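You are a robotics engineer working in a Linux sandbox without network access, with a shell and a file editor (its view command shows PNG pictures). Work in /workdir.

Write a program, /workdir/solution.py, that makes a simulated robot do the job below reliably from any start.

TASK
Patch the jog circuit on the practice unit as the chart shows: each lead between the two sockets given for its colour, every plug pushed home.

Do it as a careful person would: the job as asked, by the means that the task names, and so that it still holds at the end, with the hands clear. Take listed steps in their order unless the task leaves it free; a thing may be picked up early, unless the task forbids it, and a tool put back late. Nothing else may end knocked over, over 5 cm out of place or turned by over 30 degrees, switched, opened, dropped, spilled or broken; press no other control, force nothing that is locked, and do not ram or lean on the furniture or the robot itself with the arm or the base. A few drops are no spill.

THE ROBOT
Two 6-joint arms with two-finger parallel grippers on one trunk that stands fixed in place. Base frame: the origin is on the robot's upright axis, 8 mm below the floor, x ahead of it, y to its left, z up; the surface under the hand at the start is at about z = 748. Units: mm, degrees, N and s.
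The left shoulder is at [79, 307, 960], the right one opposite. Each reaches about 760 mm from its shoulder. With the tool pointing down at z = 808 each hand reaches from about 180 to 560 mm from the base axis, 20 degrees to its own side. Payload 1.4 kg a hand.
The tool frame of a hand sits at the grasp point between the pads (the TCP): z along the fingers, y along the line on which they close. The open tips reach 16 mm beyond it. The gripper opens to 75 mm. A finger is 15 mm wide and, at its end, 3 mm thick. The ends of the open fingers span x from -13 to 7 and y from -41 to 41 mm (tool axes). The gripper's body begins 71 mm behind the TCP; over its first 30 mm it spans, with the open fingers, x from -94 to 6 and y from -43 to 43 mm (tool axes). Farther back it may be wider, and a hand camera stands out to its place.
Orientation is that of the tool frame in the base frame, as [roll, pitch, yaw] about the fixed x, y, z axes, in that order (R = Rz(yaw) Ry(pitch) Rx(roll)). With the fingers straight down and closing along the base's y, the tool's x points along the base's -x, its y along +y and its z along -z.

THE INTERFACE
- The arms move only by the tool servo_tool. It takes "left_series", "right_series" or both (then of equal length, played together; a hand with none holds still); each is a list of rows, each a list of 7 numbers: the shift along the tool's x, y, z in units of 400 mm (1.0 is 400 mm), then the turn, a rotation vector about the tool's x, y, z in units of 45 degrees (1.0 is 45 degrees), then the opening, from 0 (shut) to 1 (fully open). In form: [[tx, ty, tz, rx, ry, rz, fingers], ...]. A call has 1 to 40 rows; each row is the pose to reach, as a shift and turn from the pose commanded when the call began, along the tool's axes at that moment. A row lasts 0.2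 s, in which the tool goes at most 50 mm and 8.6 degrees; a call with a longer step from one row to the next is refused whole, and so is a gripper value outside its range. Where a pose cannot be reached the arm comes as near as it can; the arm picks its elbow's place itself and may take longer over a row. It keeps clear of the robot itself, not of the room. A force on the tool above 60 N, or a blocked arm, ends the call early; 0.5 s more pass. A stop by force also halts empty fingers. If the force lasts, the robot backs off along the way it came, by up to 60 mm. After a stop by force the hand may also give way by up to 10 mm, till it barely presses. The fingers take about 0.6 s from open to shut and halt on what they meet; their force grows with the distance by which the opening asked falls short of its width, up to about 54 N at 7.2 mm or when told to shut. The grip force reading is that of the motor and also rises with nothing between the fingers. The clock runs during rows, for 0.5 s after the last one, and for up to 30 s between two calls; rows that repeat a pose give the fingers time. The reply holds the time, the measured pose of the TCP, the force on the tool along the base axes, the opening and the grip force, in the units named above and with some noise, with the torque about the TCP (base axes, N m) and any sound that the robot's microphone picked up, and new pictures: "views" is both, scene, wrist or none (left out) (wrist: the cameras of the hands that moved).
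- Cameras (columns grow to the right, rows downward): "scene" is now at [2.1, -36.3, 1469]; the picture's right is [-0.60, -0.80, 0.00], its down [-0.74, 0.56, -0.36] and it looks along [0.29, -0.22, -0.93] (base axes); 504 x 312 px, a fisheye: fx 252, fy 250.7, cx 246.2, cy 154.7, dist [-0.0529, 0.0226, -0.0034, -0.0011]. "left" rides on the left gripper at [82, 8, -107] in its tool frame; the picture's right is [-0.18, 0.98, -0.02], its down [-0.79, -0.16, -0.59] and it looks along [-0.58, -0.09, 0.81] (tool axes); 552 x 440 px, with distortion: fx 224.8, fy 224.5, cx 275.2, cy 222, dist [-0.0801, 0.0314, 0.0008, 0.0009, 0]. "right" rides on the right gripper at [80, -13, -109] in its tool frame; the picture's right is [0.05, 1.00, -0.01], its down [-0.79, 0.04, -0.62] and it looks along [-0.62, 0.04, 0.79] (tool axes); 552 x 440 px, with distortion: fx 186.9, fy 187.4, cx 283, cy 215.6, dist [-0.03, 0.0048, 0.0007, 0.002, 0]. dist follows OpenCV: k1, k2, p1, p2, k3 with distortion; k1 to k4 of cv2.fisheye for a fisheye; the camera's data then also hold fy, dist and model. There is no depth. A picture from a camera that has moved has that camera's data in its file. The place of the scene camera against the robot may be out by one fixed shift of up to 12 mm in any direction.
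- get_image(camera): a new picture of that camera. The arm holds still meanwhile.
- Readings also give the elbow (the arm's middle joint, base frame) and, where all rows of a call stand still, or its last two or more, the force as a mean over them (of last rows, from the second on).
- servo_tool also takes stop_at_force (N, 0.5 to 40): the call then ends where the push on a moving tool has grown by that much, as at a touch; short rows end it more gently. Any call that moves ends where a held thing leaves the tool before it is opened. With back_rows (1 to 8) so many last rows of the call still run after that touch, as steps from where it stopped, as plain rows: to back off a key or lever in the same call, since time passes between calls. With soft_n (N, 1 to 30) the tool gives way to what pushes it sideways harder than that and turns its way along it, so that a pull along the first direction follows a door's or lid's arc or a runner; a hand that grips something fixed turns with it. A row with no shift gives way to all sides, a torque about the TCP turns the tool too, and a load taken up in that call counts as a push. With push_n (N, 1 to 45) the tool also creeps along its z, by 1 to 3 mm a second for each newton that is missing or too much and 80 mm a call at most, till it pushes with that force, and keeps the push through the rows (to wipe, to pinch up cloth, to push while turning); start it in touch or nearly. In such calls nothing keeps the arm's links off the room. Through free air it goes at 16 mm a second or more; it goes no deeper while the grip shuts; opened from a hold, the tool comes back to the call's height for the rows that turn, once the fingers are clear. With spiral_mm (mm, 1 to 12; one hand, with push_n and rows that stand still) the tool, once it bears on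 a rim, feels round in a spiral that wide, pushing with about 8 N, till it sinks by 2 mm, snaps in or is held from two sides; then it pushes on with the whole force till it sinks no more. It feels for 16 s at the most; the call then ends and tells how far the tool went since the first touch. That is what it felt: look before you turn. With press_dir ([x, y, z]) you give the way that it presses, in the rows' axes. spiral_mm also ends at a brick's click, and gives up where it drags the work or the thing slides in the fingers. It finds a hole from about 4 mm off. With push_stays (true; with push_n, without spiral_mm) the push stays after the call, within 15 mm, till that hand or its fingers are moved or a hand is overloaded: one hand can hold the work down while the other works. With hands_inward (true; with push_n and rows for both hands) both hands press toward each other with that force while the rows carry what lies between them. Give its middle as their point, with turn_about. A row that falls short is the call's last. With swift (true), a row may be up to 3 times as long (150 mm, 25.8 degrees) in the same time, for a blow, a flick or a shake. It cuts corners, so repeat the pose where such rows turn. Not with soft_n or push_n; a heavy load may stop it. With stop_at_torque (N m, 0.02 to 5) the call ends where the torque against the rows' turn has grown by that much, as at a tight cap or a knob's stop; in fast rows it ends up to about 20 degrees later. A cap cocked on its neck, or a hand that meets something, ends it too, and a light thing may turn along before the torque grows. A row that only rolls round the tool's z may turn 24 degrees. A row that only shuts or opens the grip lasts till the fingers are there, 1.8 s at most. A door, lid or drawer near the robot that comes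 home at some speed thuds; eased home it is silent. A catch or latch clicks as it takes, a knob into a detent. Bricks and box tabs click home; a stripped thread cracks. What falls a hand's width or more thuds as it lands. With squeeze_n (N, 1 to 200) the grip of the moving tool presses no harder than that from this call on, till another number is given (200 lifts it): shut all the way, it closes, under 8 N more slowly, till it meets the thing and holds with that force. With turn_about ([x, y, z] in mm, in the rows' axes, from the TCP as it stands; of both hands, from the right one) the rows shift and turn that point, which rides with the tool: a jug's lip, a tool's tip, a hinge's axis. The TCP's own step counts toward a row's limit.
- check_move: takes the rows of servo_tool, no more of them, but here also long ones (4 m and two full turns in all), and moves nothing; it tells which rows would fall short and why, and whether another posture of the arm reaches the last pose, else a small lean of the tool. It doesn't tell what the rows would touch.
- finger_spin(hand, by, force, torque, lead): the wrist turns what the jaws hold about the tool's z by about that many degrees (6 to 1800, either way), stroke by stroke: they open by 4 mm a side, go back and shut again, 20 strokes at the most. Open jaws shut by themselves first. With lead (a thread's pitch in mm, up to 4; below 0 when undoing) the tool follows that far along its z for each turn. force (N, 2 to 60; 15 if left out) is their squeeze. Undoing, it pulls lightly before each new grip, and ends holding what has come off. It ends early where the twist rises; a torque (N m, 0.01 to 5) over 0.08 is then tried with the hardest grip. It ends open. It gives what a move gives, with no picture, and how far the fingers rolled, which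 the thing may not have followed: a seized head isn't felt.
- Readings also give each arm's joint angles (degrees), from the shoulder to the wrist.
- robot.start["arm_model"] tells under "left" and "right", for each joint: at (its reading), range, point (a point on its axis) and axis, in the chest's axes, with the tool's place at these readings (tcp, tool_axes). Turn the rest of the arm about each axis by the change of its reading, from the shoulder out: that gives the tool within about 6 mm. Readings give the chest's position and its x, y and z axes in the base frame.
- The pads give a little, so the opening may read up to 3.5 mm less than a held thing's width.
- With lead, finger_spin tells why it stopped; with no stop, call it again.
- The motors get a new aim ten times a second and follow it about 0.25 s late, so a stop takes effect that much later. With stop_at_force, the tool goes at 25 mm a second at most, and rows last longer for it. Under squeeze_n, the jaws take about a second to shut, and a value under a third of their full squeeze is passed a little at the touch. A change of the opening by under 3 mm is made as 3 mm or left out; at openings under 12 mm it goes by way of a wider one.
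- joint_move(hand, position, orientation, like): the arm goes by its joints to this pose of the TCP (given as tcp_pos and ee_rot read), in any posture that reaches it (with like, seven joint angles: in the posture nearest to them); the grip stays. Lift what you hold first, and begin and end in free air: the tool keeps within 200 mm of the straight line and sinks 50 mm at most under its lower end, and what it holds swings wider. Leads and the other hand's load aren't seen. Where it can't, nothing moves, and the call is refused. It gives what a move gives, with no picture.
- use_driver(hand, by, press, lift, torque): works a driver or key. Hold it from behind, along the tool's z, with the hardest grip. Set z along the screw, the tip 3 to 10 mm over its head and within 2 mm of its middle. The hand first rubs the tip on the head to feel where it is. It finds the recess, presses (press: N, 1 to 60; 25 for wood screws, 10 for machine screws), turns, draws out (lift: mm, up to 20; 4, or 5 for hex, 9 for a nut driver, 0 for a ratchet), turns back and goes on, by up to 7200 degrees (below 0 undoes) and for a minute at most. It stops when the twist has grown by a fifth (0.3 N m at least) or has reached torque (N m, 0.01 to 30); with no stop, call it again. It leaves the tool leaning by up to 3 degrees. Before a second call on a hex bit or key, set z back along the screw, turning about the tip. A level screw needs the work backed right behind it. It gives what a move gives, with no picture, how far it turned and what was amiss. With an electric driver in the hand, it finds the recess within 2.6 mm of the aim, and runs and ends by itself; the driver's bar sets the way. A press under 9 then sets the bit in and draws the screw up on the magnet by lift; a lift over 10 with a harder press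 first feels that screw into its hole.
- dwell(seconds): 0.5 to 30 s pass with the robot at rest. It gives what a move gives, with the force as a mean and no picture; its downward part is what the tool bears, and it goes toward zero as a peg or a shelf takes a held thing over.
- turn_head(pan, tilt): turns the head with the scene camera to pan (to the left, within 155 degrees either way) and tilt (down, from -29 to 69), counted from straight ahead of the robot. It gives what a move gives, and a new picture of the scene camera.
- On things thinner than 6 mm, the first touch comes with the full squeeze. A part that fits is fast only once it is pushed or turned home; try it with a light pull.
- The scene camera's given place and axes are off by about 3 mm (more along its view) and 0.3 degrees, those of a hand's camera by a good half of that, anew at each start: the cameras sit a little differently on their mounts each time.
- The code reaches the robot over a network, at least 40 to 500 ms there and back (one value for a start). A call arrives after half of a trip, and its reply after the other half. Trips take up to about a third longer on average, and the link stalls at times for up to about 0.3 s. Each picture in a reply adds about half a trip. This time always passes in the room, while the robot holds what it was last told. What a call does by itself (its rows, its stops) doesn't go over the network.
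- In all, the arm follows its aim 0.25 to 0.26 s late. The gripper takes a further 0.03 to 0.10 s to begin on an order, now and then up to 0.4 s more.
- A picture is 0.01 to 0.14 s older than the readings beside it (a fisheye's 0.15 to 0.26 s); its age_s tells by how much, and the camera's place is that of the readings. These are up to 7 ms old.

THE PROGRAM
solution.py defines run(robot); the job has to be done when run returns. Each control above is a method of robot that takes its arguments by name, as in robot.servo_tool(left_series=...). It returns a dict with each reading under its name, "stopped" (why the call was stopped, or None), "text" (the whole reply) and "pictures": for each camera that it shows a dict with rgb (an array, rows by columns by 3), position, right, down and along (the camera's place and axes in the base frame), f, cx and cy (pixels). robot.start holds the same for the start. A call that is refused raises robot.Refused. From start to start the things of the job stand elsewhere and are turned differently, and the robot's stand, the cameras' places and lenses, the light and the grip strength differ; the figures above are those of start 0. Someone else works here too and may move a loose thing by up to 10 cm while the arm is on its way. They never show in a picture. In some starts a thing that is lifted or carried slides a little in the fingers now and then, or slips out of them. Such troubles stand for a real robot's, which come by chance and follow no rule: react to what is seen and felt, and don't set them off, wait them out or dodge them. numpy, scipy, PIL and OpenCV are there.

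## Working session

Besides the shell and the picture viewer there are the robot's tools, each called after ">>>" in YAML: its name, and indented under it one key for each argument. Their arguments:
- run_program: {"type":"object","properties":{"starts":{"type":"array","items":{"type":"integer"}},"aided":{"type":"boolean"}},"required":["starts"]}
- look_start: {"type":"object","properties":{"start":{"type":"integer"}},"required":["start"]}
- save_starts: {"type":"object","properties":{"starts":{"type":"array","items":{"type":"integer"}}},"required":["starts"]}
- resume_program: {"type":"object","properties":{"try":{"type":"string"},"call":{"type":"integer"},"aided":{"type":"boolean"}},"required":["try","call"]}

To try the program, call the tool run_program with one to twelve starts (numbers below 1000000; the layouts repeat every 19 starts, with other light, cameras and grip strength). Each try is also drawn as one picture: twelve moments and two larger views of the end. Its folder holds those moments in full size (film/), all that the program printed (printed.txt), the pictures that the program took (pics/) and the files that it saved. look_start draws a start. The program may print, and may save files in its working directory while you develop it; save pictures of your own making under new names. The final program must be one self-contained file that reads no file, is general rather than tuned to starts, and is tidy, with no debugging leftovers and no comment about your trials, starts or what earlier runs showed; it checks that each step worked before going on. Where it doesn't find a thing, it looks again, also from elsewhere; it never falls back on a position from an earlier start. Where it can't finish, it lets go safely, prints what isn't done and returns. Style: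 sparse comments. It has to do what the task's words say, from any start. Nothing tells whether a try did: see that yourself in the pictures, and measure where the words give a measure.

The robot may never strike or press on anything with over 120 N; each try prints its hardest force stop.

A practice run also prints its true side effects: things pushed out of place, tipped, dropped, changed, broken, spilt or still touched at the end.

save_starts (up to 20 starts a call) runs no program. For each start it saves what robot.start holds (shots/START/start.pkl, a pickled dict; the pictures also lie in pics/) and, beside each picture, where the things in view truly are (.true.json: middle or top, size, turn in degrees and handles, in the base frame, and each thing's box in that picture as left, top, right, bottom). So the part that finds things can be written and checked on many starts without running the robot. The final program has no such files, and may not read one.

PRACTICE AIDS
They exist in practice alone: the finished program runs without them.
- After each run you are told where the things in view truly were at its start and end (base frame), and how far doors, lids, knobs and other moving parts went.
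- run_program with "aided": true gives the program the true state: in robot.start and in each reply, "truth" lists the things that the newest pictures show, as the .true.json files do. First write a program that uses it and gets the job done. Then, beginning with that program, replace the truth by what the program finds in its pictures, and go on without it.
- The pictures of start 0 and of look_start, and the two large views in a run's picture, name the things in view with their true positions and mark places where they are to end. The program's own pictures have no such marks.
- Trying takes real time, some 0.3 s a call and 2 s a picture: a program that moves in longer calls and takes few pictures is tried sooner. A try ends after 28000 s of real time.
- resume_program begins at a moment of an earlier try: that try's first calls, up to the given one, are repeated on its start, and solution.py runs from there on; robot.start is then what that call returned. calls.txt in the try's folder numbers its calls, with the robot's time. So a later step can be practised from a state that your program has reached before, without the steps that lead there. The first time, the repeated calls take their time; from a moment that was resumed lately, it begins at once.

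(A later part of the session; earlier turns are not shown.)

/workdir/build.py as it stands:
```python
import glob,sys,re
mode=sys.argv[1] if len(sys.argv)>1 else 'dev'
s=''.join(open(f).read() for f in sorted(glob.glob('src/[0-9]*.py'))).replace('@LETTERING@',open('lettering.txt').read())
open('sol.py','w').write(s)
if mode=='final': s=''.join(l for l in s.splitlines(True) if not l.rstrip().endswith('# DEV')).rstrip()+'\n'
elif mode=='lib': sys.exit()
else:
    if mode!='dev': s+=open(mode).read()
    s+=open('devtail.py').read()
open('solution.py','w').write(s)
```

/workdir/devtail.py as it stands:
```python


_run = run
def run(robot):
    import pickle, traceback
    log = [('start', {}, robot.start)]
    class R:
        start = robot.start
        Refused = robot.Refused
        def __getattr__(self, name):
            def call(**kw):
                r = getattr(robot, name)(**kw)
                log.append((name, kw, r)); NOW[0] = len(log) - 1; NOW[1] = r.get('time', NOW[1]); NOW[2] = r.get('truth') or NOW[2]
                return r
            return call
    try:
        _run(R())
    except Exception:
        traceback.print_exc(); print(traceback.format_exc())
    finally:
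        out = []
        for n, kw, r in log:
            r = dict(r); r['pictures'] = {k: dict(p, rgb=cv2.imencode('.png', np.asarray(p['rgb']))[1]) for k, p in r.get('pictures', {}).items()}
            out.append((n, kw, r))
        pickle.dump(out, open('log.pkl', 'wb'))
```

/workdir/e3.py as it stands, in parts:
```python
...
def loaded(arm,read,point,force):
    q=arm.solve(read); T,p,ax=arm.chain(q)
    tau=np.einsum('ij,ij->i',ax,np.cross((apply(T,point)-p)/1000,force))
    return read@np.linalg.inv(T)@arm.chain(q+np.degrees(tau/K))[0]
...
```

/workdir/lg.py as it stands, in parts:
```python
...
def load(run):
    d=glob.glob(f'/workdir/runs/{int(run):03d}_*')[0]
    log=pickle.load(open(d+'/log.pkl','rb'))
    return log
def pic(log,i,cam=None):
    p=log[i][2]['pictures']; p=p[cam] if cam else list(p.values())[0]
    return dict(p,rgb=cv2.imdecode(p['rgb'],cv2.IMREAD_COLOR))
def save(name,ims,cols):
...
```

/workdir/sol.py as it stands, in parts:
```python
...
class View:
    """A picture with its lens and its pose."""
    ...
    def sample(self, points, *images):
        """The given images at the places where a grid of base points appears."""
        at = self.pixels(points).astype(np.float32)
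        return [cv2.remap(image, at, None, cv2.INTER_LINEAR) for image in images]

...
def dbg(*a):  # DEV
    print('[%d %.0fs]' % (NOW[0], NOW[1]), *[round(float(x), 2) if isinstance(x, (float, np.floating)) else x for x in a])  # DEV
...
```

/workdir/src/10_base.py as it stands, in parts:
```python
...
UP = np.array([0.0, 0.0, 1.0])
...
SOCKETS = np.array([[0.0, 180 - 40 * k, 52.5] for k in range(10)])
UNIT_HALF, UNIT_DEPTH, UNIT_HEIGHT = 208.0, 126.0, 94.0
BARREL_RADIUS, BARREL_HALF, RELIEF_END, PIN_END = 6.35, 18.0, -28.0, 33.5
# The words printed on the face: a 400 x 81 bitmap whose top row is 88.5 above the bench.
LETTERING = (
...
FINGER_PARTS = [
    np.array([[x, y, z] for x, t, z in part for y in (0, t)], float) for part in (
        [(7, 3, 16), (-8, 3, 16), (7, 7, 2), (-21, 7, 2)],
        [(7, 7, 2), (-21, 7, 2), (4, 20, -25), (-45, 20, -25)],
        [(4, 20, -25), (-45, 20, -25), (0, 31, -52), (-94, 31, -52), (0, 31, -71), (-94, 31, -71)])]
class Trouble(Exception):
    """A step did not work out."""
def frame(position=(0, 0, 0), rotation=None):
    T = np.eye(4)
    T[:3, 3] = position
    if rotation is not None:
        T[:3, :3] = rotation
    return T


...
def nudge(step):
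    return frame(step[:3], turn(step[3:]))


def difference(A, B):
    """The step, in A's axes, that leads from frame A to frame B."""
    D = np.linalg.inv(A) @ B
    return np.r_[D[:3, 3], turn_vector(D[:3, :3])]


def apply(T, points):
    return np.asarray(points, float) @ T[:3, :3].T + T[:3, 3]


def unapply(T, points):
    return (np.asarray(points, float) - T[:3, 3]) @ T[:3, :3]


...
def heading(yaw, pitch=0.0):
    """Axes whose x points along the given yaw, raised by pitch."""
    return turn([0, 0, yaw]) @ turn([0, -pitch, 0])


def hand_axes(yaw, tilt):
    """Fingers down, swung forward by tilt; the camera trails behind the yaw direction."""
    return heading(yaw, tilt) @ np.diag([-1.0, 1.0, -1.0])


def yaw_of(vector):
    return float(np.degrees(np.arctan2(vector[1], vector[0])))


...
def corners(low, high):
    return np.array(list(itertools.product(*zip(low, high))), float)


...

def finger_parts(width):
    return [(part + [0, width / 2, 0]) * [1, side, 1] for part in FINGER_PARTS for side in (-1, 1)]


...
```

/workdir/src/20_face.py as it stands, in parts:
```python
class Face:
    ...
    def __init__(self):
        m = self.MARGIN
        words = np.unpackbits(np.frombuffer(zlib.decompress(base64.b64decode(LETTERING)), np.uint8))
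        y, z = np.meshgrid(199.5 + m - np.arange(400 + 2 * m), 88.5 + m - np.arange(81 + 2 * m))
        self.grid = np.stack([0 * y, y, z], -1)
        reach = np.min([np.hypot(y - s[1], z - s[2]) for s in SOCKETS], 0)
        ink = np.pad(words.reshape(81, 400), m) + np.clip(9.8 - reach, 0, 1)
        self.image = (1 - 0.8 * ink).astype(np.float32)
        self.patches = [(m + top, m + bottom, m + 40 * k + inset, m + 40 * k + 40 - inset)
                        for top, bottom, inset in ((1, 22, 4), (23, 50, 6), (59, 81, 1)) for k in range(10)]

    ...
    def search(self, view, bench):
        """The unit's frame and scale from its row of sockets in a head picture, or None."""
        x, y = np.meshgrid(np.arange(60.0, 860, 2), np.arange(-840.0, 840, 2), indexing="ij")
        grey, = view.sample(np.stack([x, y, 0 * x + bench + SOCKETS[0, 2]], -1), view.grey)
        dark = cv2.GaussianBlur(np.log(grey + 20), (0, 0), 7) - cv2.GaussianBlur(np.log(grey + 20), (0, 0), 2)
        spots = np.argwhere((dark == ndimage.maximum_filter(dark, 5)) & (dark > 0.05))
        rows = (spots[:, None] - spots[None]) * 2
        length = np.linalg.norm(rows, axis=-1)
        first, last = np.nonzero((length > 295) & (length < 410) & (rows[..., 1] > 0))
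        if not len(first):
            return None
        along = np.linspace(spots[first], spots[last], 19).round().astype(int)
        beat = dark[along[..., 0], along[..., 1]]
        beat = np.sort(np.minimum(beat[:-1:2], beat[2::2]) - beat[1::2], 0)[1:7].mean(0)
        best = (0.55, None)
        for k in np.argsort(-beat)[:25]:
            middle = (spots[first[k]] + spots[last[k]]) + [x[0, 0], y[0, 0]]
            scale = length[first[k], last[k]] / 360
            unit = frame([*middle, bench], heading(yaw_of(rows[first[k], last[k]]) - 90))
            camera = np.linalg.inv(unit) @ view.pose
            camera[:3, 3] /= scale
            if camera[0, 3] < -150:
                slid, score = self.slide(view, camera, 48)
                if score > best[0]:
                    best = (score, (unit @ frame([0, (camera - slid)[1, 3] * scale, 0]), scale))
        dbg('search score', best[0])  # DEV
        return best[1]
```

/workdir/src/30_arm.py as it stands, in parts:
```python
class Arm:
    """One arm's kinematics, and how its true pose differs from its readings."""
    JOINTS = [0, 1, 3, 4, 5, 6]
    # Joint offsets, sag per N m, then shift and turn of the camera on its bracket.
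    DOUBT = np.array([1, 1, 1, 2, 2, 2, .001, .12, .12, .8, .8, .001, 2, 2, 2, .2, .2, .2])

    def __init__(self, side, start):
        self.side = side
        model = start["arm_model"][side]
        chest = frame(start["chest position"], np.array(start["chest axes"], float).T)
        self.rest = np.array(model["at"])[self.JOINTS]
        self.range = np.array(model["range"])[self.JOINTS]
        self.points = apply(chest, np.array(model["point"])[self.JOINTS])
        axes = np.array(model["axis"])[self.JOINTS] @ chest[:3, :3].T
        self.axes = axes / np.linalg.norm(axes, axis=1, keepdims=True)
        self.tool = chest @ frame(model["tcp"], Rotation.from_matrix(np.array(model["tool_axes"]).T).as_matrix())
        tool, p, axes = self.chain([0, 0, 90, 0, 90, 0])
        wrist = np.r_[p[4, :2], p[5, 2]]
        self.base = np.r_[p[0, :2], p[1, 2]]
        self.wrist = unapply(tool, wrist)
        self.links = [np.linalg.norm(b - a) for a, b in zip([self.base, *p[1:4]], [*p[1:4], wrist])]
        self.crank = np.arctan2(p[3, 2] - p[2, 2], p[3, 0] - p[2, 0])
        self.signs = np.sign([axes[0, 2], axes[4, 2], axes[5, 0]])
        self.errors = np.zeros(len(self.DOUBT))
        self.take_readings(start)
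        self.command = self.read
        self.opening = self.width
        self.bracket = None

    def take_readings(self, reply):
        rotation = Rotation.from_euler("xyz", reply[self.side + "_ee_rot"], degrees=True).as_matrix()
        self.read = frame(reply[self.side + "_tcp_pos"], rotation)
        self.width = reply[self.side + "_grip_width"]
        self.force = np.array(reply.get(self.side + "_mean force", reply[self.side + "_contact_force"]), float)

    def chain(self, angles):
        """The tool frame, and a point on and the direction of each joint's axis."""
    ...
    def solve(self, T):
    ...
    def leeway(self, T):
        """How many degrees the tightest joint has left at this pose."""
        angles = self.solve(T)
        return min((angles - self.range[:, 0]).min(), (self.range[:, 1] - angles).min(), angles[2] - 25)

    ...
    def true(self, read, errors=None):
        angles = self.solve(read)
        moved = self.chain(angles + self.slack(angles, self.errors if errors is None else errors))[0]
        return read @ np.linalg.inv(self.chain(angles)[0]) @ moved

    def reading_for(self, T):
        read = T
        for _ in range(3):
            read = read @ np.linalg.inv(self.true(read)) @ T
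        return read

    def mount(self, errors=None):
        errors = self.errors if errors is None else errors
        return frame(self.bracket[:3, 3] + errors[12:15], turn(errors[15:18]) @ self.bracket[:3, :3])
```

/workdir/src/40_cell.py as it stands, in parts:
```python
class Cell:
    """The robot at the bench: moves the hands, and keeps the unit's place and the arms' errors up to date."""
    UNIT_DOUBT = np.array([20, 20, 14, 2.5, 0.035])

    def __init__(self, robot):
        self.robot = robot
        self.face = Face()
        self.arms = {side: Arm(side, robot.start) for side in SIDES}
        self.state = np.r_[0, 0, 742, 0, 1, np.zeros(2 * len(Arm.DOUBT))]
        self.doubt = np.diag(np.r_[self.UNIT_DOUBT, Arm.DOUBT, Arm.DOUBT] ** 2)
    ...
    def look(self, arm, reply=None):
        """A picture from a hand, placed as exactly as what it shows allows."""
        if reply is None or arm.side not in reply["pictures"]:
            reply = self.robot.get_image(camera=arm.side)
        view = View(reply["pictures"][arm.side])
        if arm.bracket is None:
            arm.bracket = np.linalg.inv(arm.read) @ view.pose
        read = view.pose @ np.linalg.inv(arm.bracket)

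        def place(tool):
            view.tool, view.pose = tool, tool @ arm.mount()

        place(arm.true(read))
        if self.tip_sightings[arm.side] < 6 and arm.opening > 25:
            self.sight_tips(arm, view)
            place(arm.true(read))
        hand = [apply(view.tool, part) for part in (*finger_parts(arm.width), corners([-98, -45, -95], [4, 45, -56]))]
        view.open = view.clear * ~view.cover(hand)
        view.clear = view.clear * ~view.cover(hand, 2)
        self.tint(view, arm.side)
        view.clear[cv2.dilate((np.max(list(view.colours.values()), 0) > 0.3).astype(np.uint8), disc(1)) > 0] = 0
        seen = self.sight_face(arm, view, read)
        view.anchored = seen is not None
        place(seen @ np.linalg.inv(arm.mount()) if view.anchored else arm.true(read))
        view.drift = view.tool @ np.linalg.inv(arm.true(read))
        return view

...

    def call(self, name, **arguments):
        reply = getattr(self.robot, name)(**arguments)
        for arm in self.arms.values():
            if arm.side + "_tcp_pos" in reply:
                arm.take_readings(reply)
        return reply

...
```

View /workdir/v/m.png

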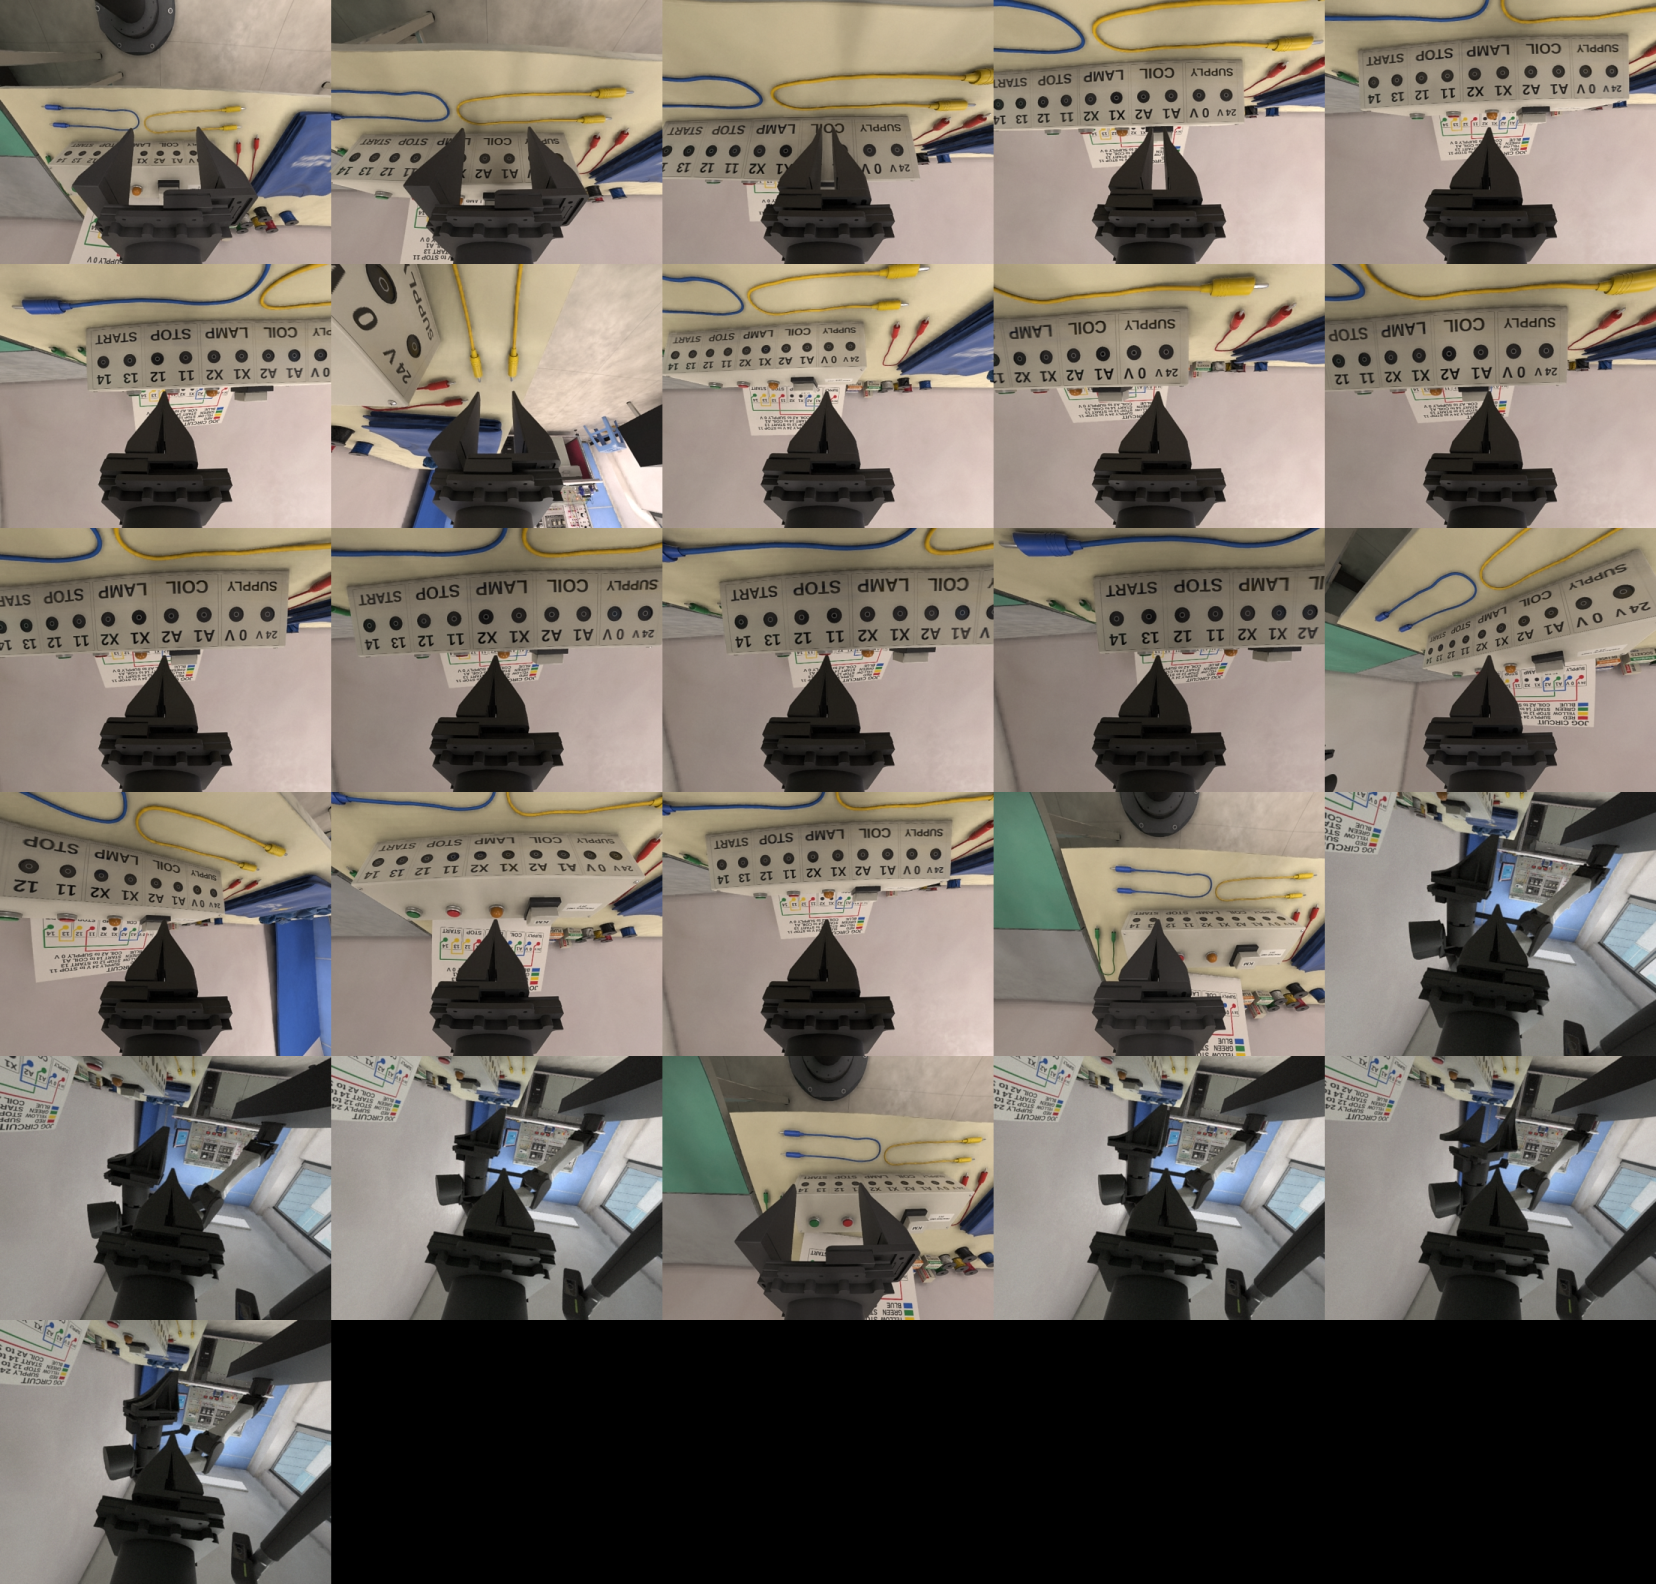

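```bash
cd /workdir; python3 - <<'E'
from lg import *
from sol import *
log=load(7)
v=View(pic(log,3))
x,y=np.meshgrid(np.arange(400,-200,-1.),np.arange(700,-700,-1.),indexing='ij')
im,=v.sample(np.stack([x,y,0*x+890],-1),v.rgb)
im=(255*(im/255)**.6).astype(np.uint8).copy()
for k in range(0,1400,100): cv2.line(im,(k,0),(k,600),(255,0,0),1); cv2.putText(im,str(700-k),(k,20),0,.5,(255,255,0))
for k in range(0,600,100): cv2.line(im,(0,k),(1400,k),(255,0,0),1); cv2.putText(im,str(400-k),(0,k),0,.5,(255,255,0))
a=cv2.imread('runs/003_start3/pics/011_left.png')[::-1,::-1,::-1]
b=cv2.imread('runs/003_start3/pics/009_left.png')[::-1,::-1,::-1]
c=cv2.imread('runs/003_start3/pics/010_left.png')[::-1,::-1,::-1]
save('v/m.png',[im,np.hstack([cv2.resize(a[130:280,80:330],None,fx=3,fy=3,interpolation=cv2.INTER_CUBIC),cv2.resize(c[365:440,410:552],None,fx=6,fy=6,interpolation=cv2.INTER_CUBIC)])],1)
E
```

```text
(no output)
```

View /workdir/v/m.png

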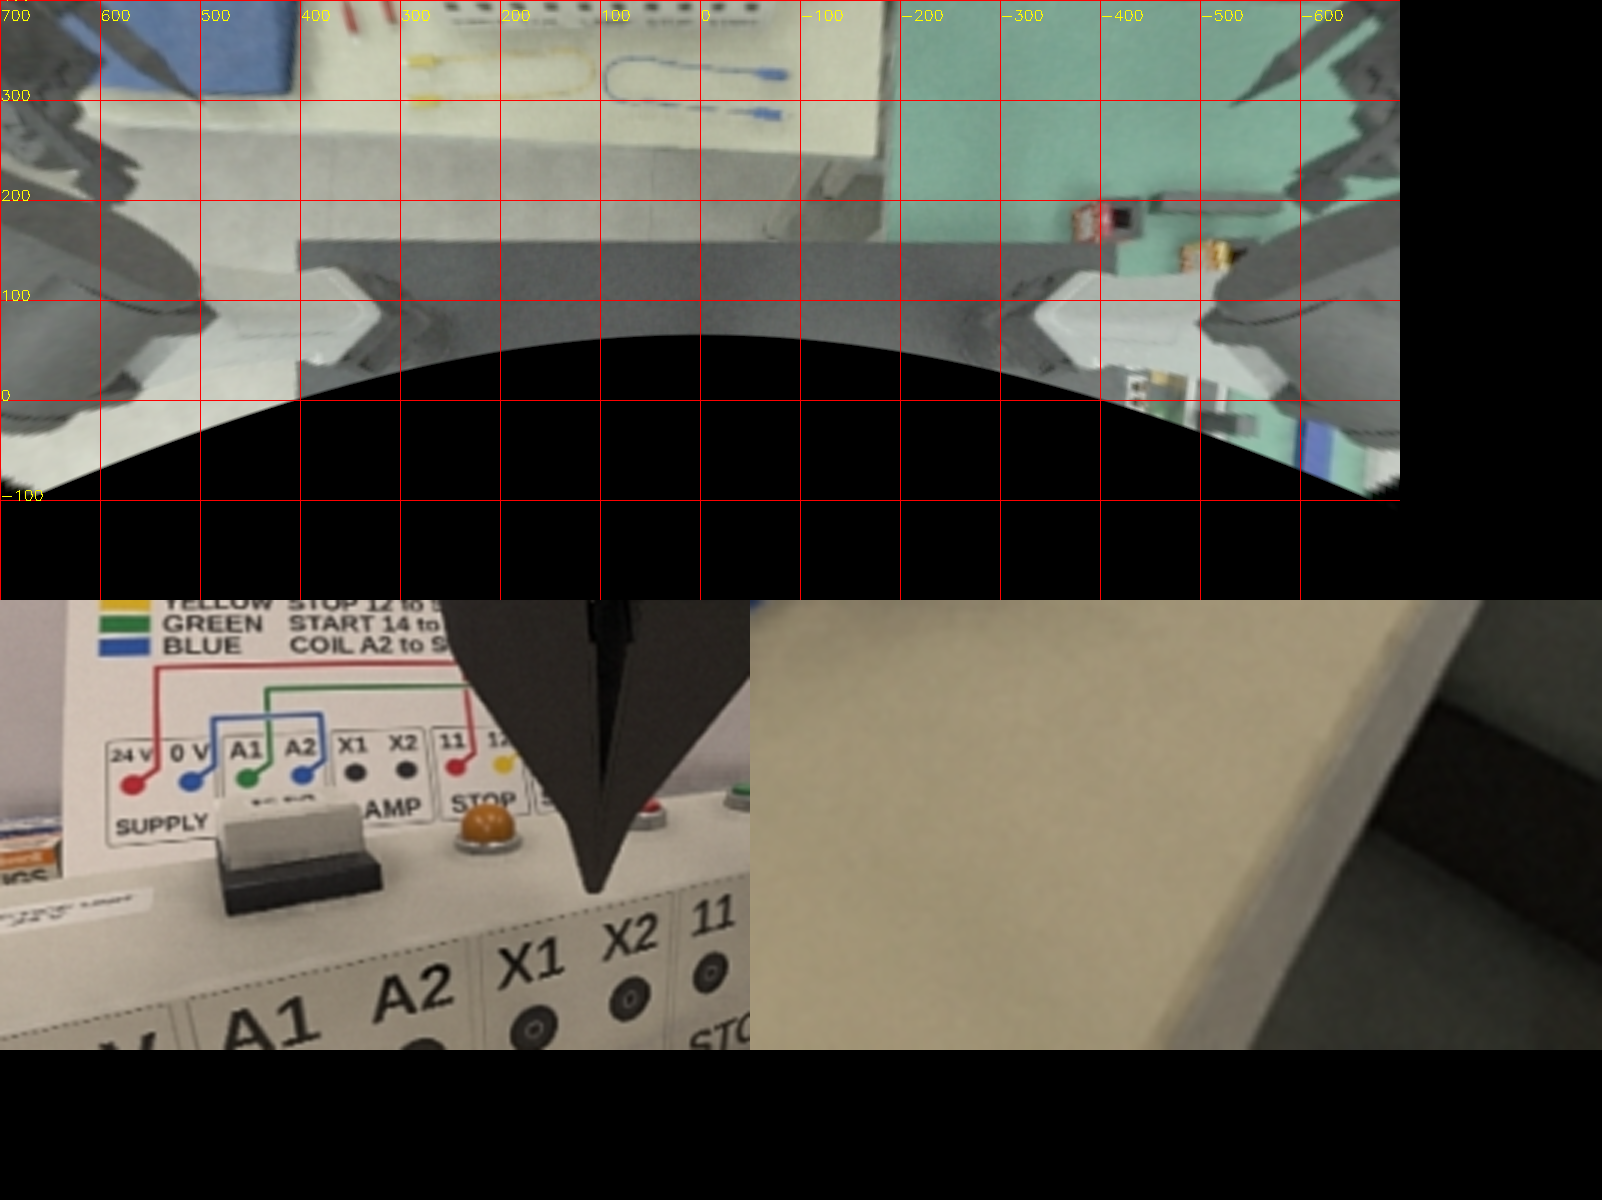

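```bash
cd /workdir; python3 - <<'E'
import re
def sub(f,a,b):
    s=open(f).read(); assert a in s,(f,a); open(f,'w').write(s.replace(a,b))
sub('src/10_base.py','52.5]','54.5]'); sub('src/10_base.py','126.0, 94.0','126.0, 96.0'); sub('src/10_base.py','88.5 above','90.5 above')
sub('src/20_face.py','88.5 + m','90.5 + m')
sub('src/20_face.py','''        best = (0.55, None)
''','''        best = (0.0, None)
''')
sub('src/20_face.py','''        if not len(first):
            return None''','''        if not len(first):
            return 0.0, None''')
sub('src/20_face.py','return best[1]','return best')
sub('src/20_face.py','''"""The unit's frame and scale from its row of sockets in a head picture, or None."""''','''"""A score, and the unit's frame and scale, from its row of sockets in a head picture."""''')
sub('src/30_arm.py','''        self.bracket = None
''','''        self.bracket = np.linalg.inv(self.read) @ View(start["pictures"][side]).pose
''')
sub('src/30_arm.py','''    def __init__(self, side, start):''','''    STIFFNESS = np.array([200, 200, 200, 15, 15, 10])

    def __init__(self, side, start):''')
sub('src/30_arm.py',''' .2, .2, .2])

    STIFF''',''' .2, .2, .2])
    STIFF''')
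sub('src/30_arm.py','''    def mount(self''','''    def loaded(self, read, point, force):
        """The command under which the soft joints stay at a pose while a point of the tool exerts a force."""
        angles = self.solve(read)
        tool, p, axes = self.chain(angles)
        torques = (axes * np.cross(apply(tool, point) - p, force)).sum(1) / 1000
        return read @ np.linalg.inv(tool) @ self.chain(angles + np.degrees(torques / self.STIFFNESS))[0]

    def between(self, A, B):
        """Poses from A to B: the hand goes straight and turns the way its joints can."""
        a, b = self.solve(A), self.solve(B)
        count = int(max(np.linalg.norm((B - A)[:3, 3]) / 25, abs(b - a).max() / 7)) + 1
        poses = [frame((A + (B - A) * k / count)[:3, 3], self.chain(a + (b - a) * k / count)[0][:3, :3])
                 for k in range(1, count)]
        return [*poses, B]

    def balls(self, T, opening):
        """Centres and radii of balls that stand for the forearm, the wrist, the camera and the hand."""
        _, p, _ = self.chain(self.solve(T))
        camera = apply(self.bracket, [0, 0, -12])
        hand = np.r_[np.linspace([-44, 0, -105], self.wrist, 3), np.linspace(camera, [10, 0, -85], 4), HAND_SKIN,
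                     FINGER_SKIN + [0, opening / 2, 0], (FINGER_SKIN + [0, opening / 2, 0]) * [1, -1, 1]]
        motor = p[4] + 0.8 * (p[4] - apply(T, self.wrist))
        centres = np.r_[np.linspace(p[2], p[3], 5), [motor], apply(T, hand)]
        return centres, np.pad([45, 38, 38, 38, 45, 40, 36, 36, 42, 28, 8, 8, 8], (0, len(centres) - 13))

    def mount(self''')
sub('src/10_base.py','''def finger_parts(width):''','''def skin(parts):
    """Points spread along the edges and diagonals of convex parts."""
    points = np.concatenate([np.linspace(a, b, 5) for part in parts for a, b in itertools.combinations(part, 2)])
    return np.unique(points.round(1), axis=0)


FINGER_SKIN, HAND_SKIN = skin(FINGER_PARTS), skin([corners([-94, -45, -101], [6, 45, -71])])


def finger_parts(width):''')
s=open('src/40_cell.py').read()
s=s[:s.index('    def call(self')].rstrip()+'\n\n\n'
s=s.replace('''        if arm.bracket is None:
            arm.bracket = np.linalg.inv(arm.read) @ view.pose
        read = view.pose''','''        read = view.read = view.pose''')
s=s.replace('The robot at the bench: moves the hands, and keeps the unit\'s place and the arms\' errors up to date.','Keeps the unit\'s place and the arms\' errors up to date from the hands\' pictures.')
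open('src/40_cell.py','w').write(s)
E
cat > src/45_mover.py <<'E'
class Mover(Cell):
    """Moves the hands about the bench without touching what stands there."""

    def __init__(self, robot):
        super().__init__(robot)
        self.chart = None
        self.filled = {}
        self.parked = set()

    def call(self, name, **arguments):
        reply = getattr(self.robot, name)(**arguments)
        for arm in self.arms.values():
            arm.take_readings(reply)
        return reply

    def play(self, arm, poses, views):
        rows = [[*(difference(arm.command, pose) / [400, 400, 400, 45, 45, 45]).tolist(), arm.opening / 75]
                for pose in poses]
        reply = self.call("servo_tool", **{arm.side + "_series": rows}, views=views)
        reply["short"] = bool(reply["stopped"]) or "out of reach" in reply["text"]
        arm.command = arm.read if reply["short"] else poses[-1]
        extra = [l for l in reply['text'].split('\n') if not l.startswith(('left_', 'right_', 'chest', 'head', 'time', 'stops so')) and 'joints allow' not in l]  # DEV
        if extra: dbg('REPLY', extra)  # DEV
        return reply

    def command(self, arm, targets, speed, rest=0, views="none"):
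        """Sends the hand through poses given as its readings would show them."""
        poses = [arm.command]
        for target in targets:
            start = poses[-1]
            step = difference(start, target)
            count = int(max(np.linalg.norm(step[:3]) / (speed / 5), np.linalg.norm(step[3:]) / 7.4)) + 1
            poses += [start @ nudge(step * k / count) for k in range(1, count + 1)]
        poses = poses[1:] + poses[-1:] * rest
        while True:
            count = next((k for k, pose in enumerate(poses)
                          if k == 40 or np.linalg.norm(difference(arm.command, pose)[3:]) > 100), len(poses))
            reply = self.play(arm, poses[:count], views if count == len(poses) else "none")
            poses = poses[count:]
            if not poses or reply["short"]:
                return reply

    def move(self, arm, *targets, speed=200, rest=0, views="none"):
        """Takes the hand through the given true poses."""
        reply = self.command(arm, [arm.reading_for(target) for target in targets], speed, rest, views)
        if reply["short"]:
            raise Trouble("the %s hand did not get where it should" % arm.side)
        return reply

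    def grip(self, arm, opening, views="none"):
        arm.opening = opening
        return self.play(arm, [arm.command] * 2, views)

    def obstacles(self, filled=None, cords=True):
        """Boxes to keep clear of, each as a frame with its low and high corner."""
        unit, s = self.unit, self.scale
        boxes = [(np.eye(4), [-100, -410, 860], [165, 410, 900]),
                 (unit, [0, -UNIT_HALF * s, -50], np.array([UNIT_DEPTH, UNIT_HALF, UNIT_HEIGHT]) * s),
                 (unit, np.array([38, -180, 0]) * s, np.array([110, 135, 128]) * s),
                 (unit, [150, -320, -50], [450, 320, 290]) if self.chart is None else self.chart]
        for k in self.filled if filled is None else filled:
            socket = unit @ frame(SOCKETS[k] * s)
            boxes.append((socket, [-46 * s, -6, -6], [0, 6, 6]))
            if cords:
                boxes.append((socket @ frame([-46 * s, 0, 0], heading(0, 12)), [-90, -2, -2], [0, 2, 2]))
        return boxes

    def clearance(self, arm, T, opening, boxes, load=None):
        centres, radii = arm.balls(T, opening)
        gaps = [(centres[:, 2] - radii)[radii > 0].min() - self.bench - 12]
        if load is not None:
            centres, radii = np.r_[centres, apply(T, load)], np.r_[radii, np.full(len(load), 3)]
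        for box, low, high in boxes:
            beyond = np.maximum(low - unapply(box, centres), unapply(box, centres) - high)
            gaps.append((np.linalg.norm(beyond.clip(0), axis=1) + beyond.max(1).clip(None, 0) - radii).min())
        return min(gaps)

    def route(self, arm, goal, load=None):
        """The lowest way to the goal that keeps clear of things."""
        start, boxes, opening = arm.true(arm.command), self.obstacles(), max(arm.opening, arm.width)
        ends = [(T[:3, 3], self.clearance(arm, T, opening, boxes, load) - 1) for T in (start, goal)]

        def room(T):
            wanted = min(22, *(gap + 0.15 * max(np.linalg.norm(T[:3, 3] - end) - 60, 0) for end, gap in ends))
            return min(self.clearance(arm, T, opening, boxes, load) - wanted, 5 * (arm.leeway(T) - 1))

        def over(T, height, back, tilt):
            angles = arm.solve(T)
            easy = hand_axes(yaw_of(T[:3, 1]) - 90, 10) if tilt else T[:3, :3]
            high = T[:3, 3] + UP * max(0, self.bench + height - T[2, 3])
            return frame(high - back * heading(angles[0] * arm.signs[0])[:, 0], easy)

        best = (-12, None)
        for tilt, back, height in itertools.product((False, True), (0, 40, -40), (0, 100, 130, 175, 230, 300)):
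            stops = [start, over(start, height, 0, False), over(start, height, back, tilt),
                     over(goal, height, back, tilt), over(goal, height, 0, False), goal]
            if tilt:
                stops[1], stops[4] = over(start, min(height, 70), 0, False), over(goal, min(height, 70), 0, False)
            poses = [T for a, b in zip(stops, stops[1:]) if not np.allclose(a, b) for T in arm.between(a, b)]
            worst = 0
            for T in poses[:-1]:
                worst = min(worst, room(T))
                if worst < best[0]:
                    break
            if worst == 0:
                return poses or [goal]
            if worst > best[0]:
                best = (worst, poses)
        dbg('ROUTE tight', best[0])  # DEV
        if best[1] is None:
            raise Trouble("the %s hand has no clear way" % arm.side)
        return best[1]

    def home(self, arm):
        sign = np.sign(arm.base[1])
        return frame([*(arm.base[:2] + [170, 170 * sign]), self.bench + 260], hand_axes(45 * sign, 10))

    def park(self, arm):
        if arm.side not in self.parked:
            self.move(arm, *self.route(arm, self.home(arm)), speed=240)
            self.parked.add(arm.side)

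    def travel(self, arm, goal, load=None):
        """Takes one hand to the goal with the other out of its way, and looks from there."""
        for other in self.arms.values():
            if other is not arm:
                self.park(other)
        self.parked.discard(arm.side)
        return self.look(arm, self.move(arm, *self.route(arm, goal, load), rest=1, views="wrist"))

    def vantage(self, point, distance, tilts, yaw=0, arms=None):
        """The handiest arm and pose whose camera shows a point of the unit's frame beside the fingers."""
        point, boxes, best = apply(self.unit, point), self.obstacles(), (np.inf, None, None)
        for arm, tilt, swing, far in itertools.product(arms or self.arms.values(), tilts,
                                                       (0, -20, 20, -45, 45, -75, 75), (1, 1.25)):
            cost = abs(swing) + abs(tilt - tilts[0]) + 100 * far + 35 * (arm.side in self.parked)
            T = frame(point, hand_axes(self.yaw + yaw + swing, tilt)) @ frame(
                -apply(arm.bracket, np.array([0, -0.35, 0.94]) * distance * far))
            if cost < best[0] and arm.leeway(T) > 8 and self.clearance(arm, T, 40, boxes) > 30:
                best = (cost, arm, T)
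        if best[1] is None:
            raise Trouble("no hand can look there")
        return best[1:]

    def head_view(self, pan, tilt):
        self.call("turn_head", pan=pan, tilt=tilt)
        return View(self.robot.get_image(camera="scene")["pictures"]["scene"])

    def find_unit(self):
        best = (0.6, None)
        for pan, tilt in ((0, 52), (35, 52), (-35, 52), (15, 62), (-15, 42), (65, 55), (-65, 55)):
            best = max(best, self.face.search(self.head_view(pan, tilt), self.bench), key=lambda found: found[0])
            if best[0] > 0.8:
                break
        if best[1] is None:
            raise Trouble("the practice unit was not found")
        unit, scale = best[1]
        self.state[:5] = [*unit[:3, 3], yaw_of(unit[:3, 0]), scale]
        dbg('unit', self.state[:4], self.scale)  # DEV


E
cat > e4.py <<'E'
def run(robot):
    c=Mover(robot)
    for a in c.arms.values():
        a.opening=34; c.move(a,*a.between(a.read,c.home(a)),speed=240); c.parked.add(a.side)
    c.find_unit()
    for args in (((-70,170,0),310,(5,20,35)),((260,0,100),400,(50,42,58)),((-70,-170,0),310,(5,20,35)),((20,-290,0),290,(5,20,35)),((20,290,0),290,(5,20,35))):
        try:
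            a,T=c.vantage(*args); dbg('vantage',args,a.side,unapply(c.unit,T[:3,3]))
            c.travel(a,T)
        except Trouble as e: dbg('TROUBLE',e)
    for a in c.arms.values(): c.park(a)
    c.head_view(yaw_of(c.state[:3]),55)
E
python3 build.py e4.py
```

```text
(no output)
```

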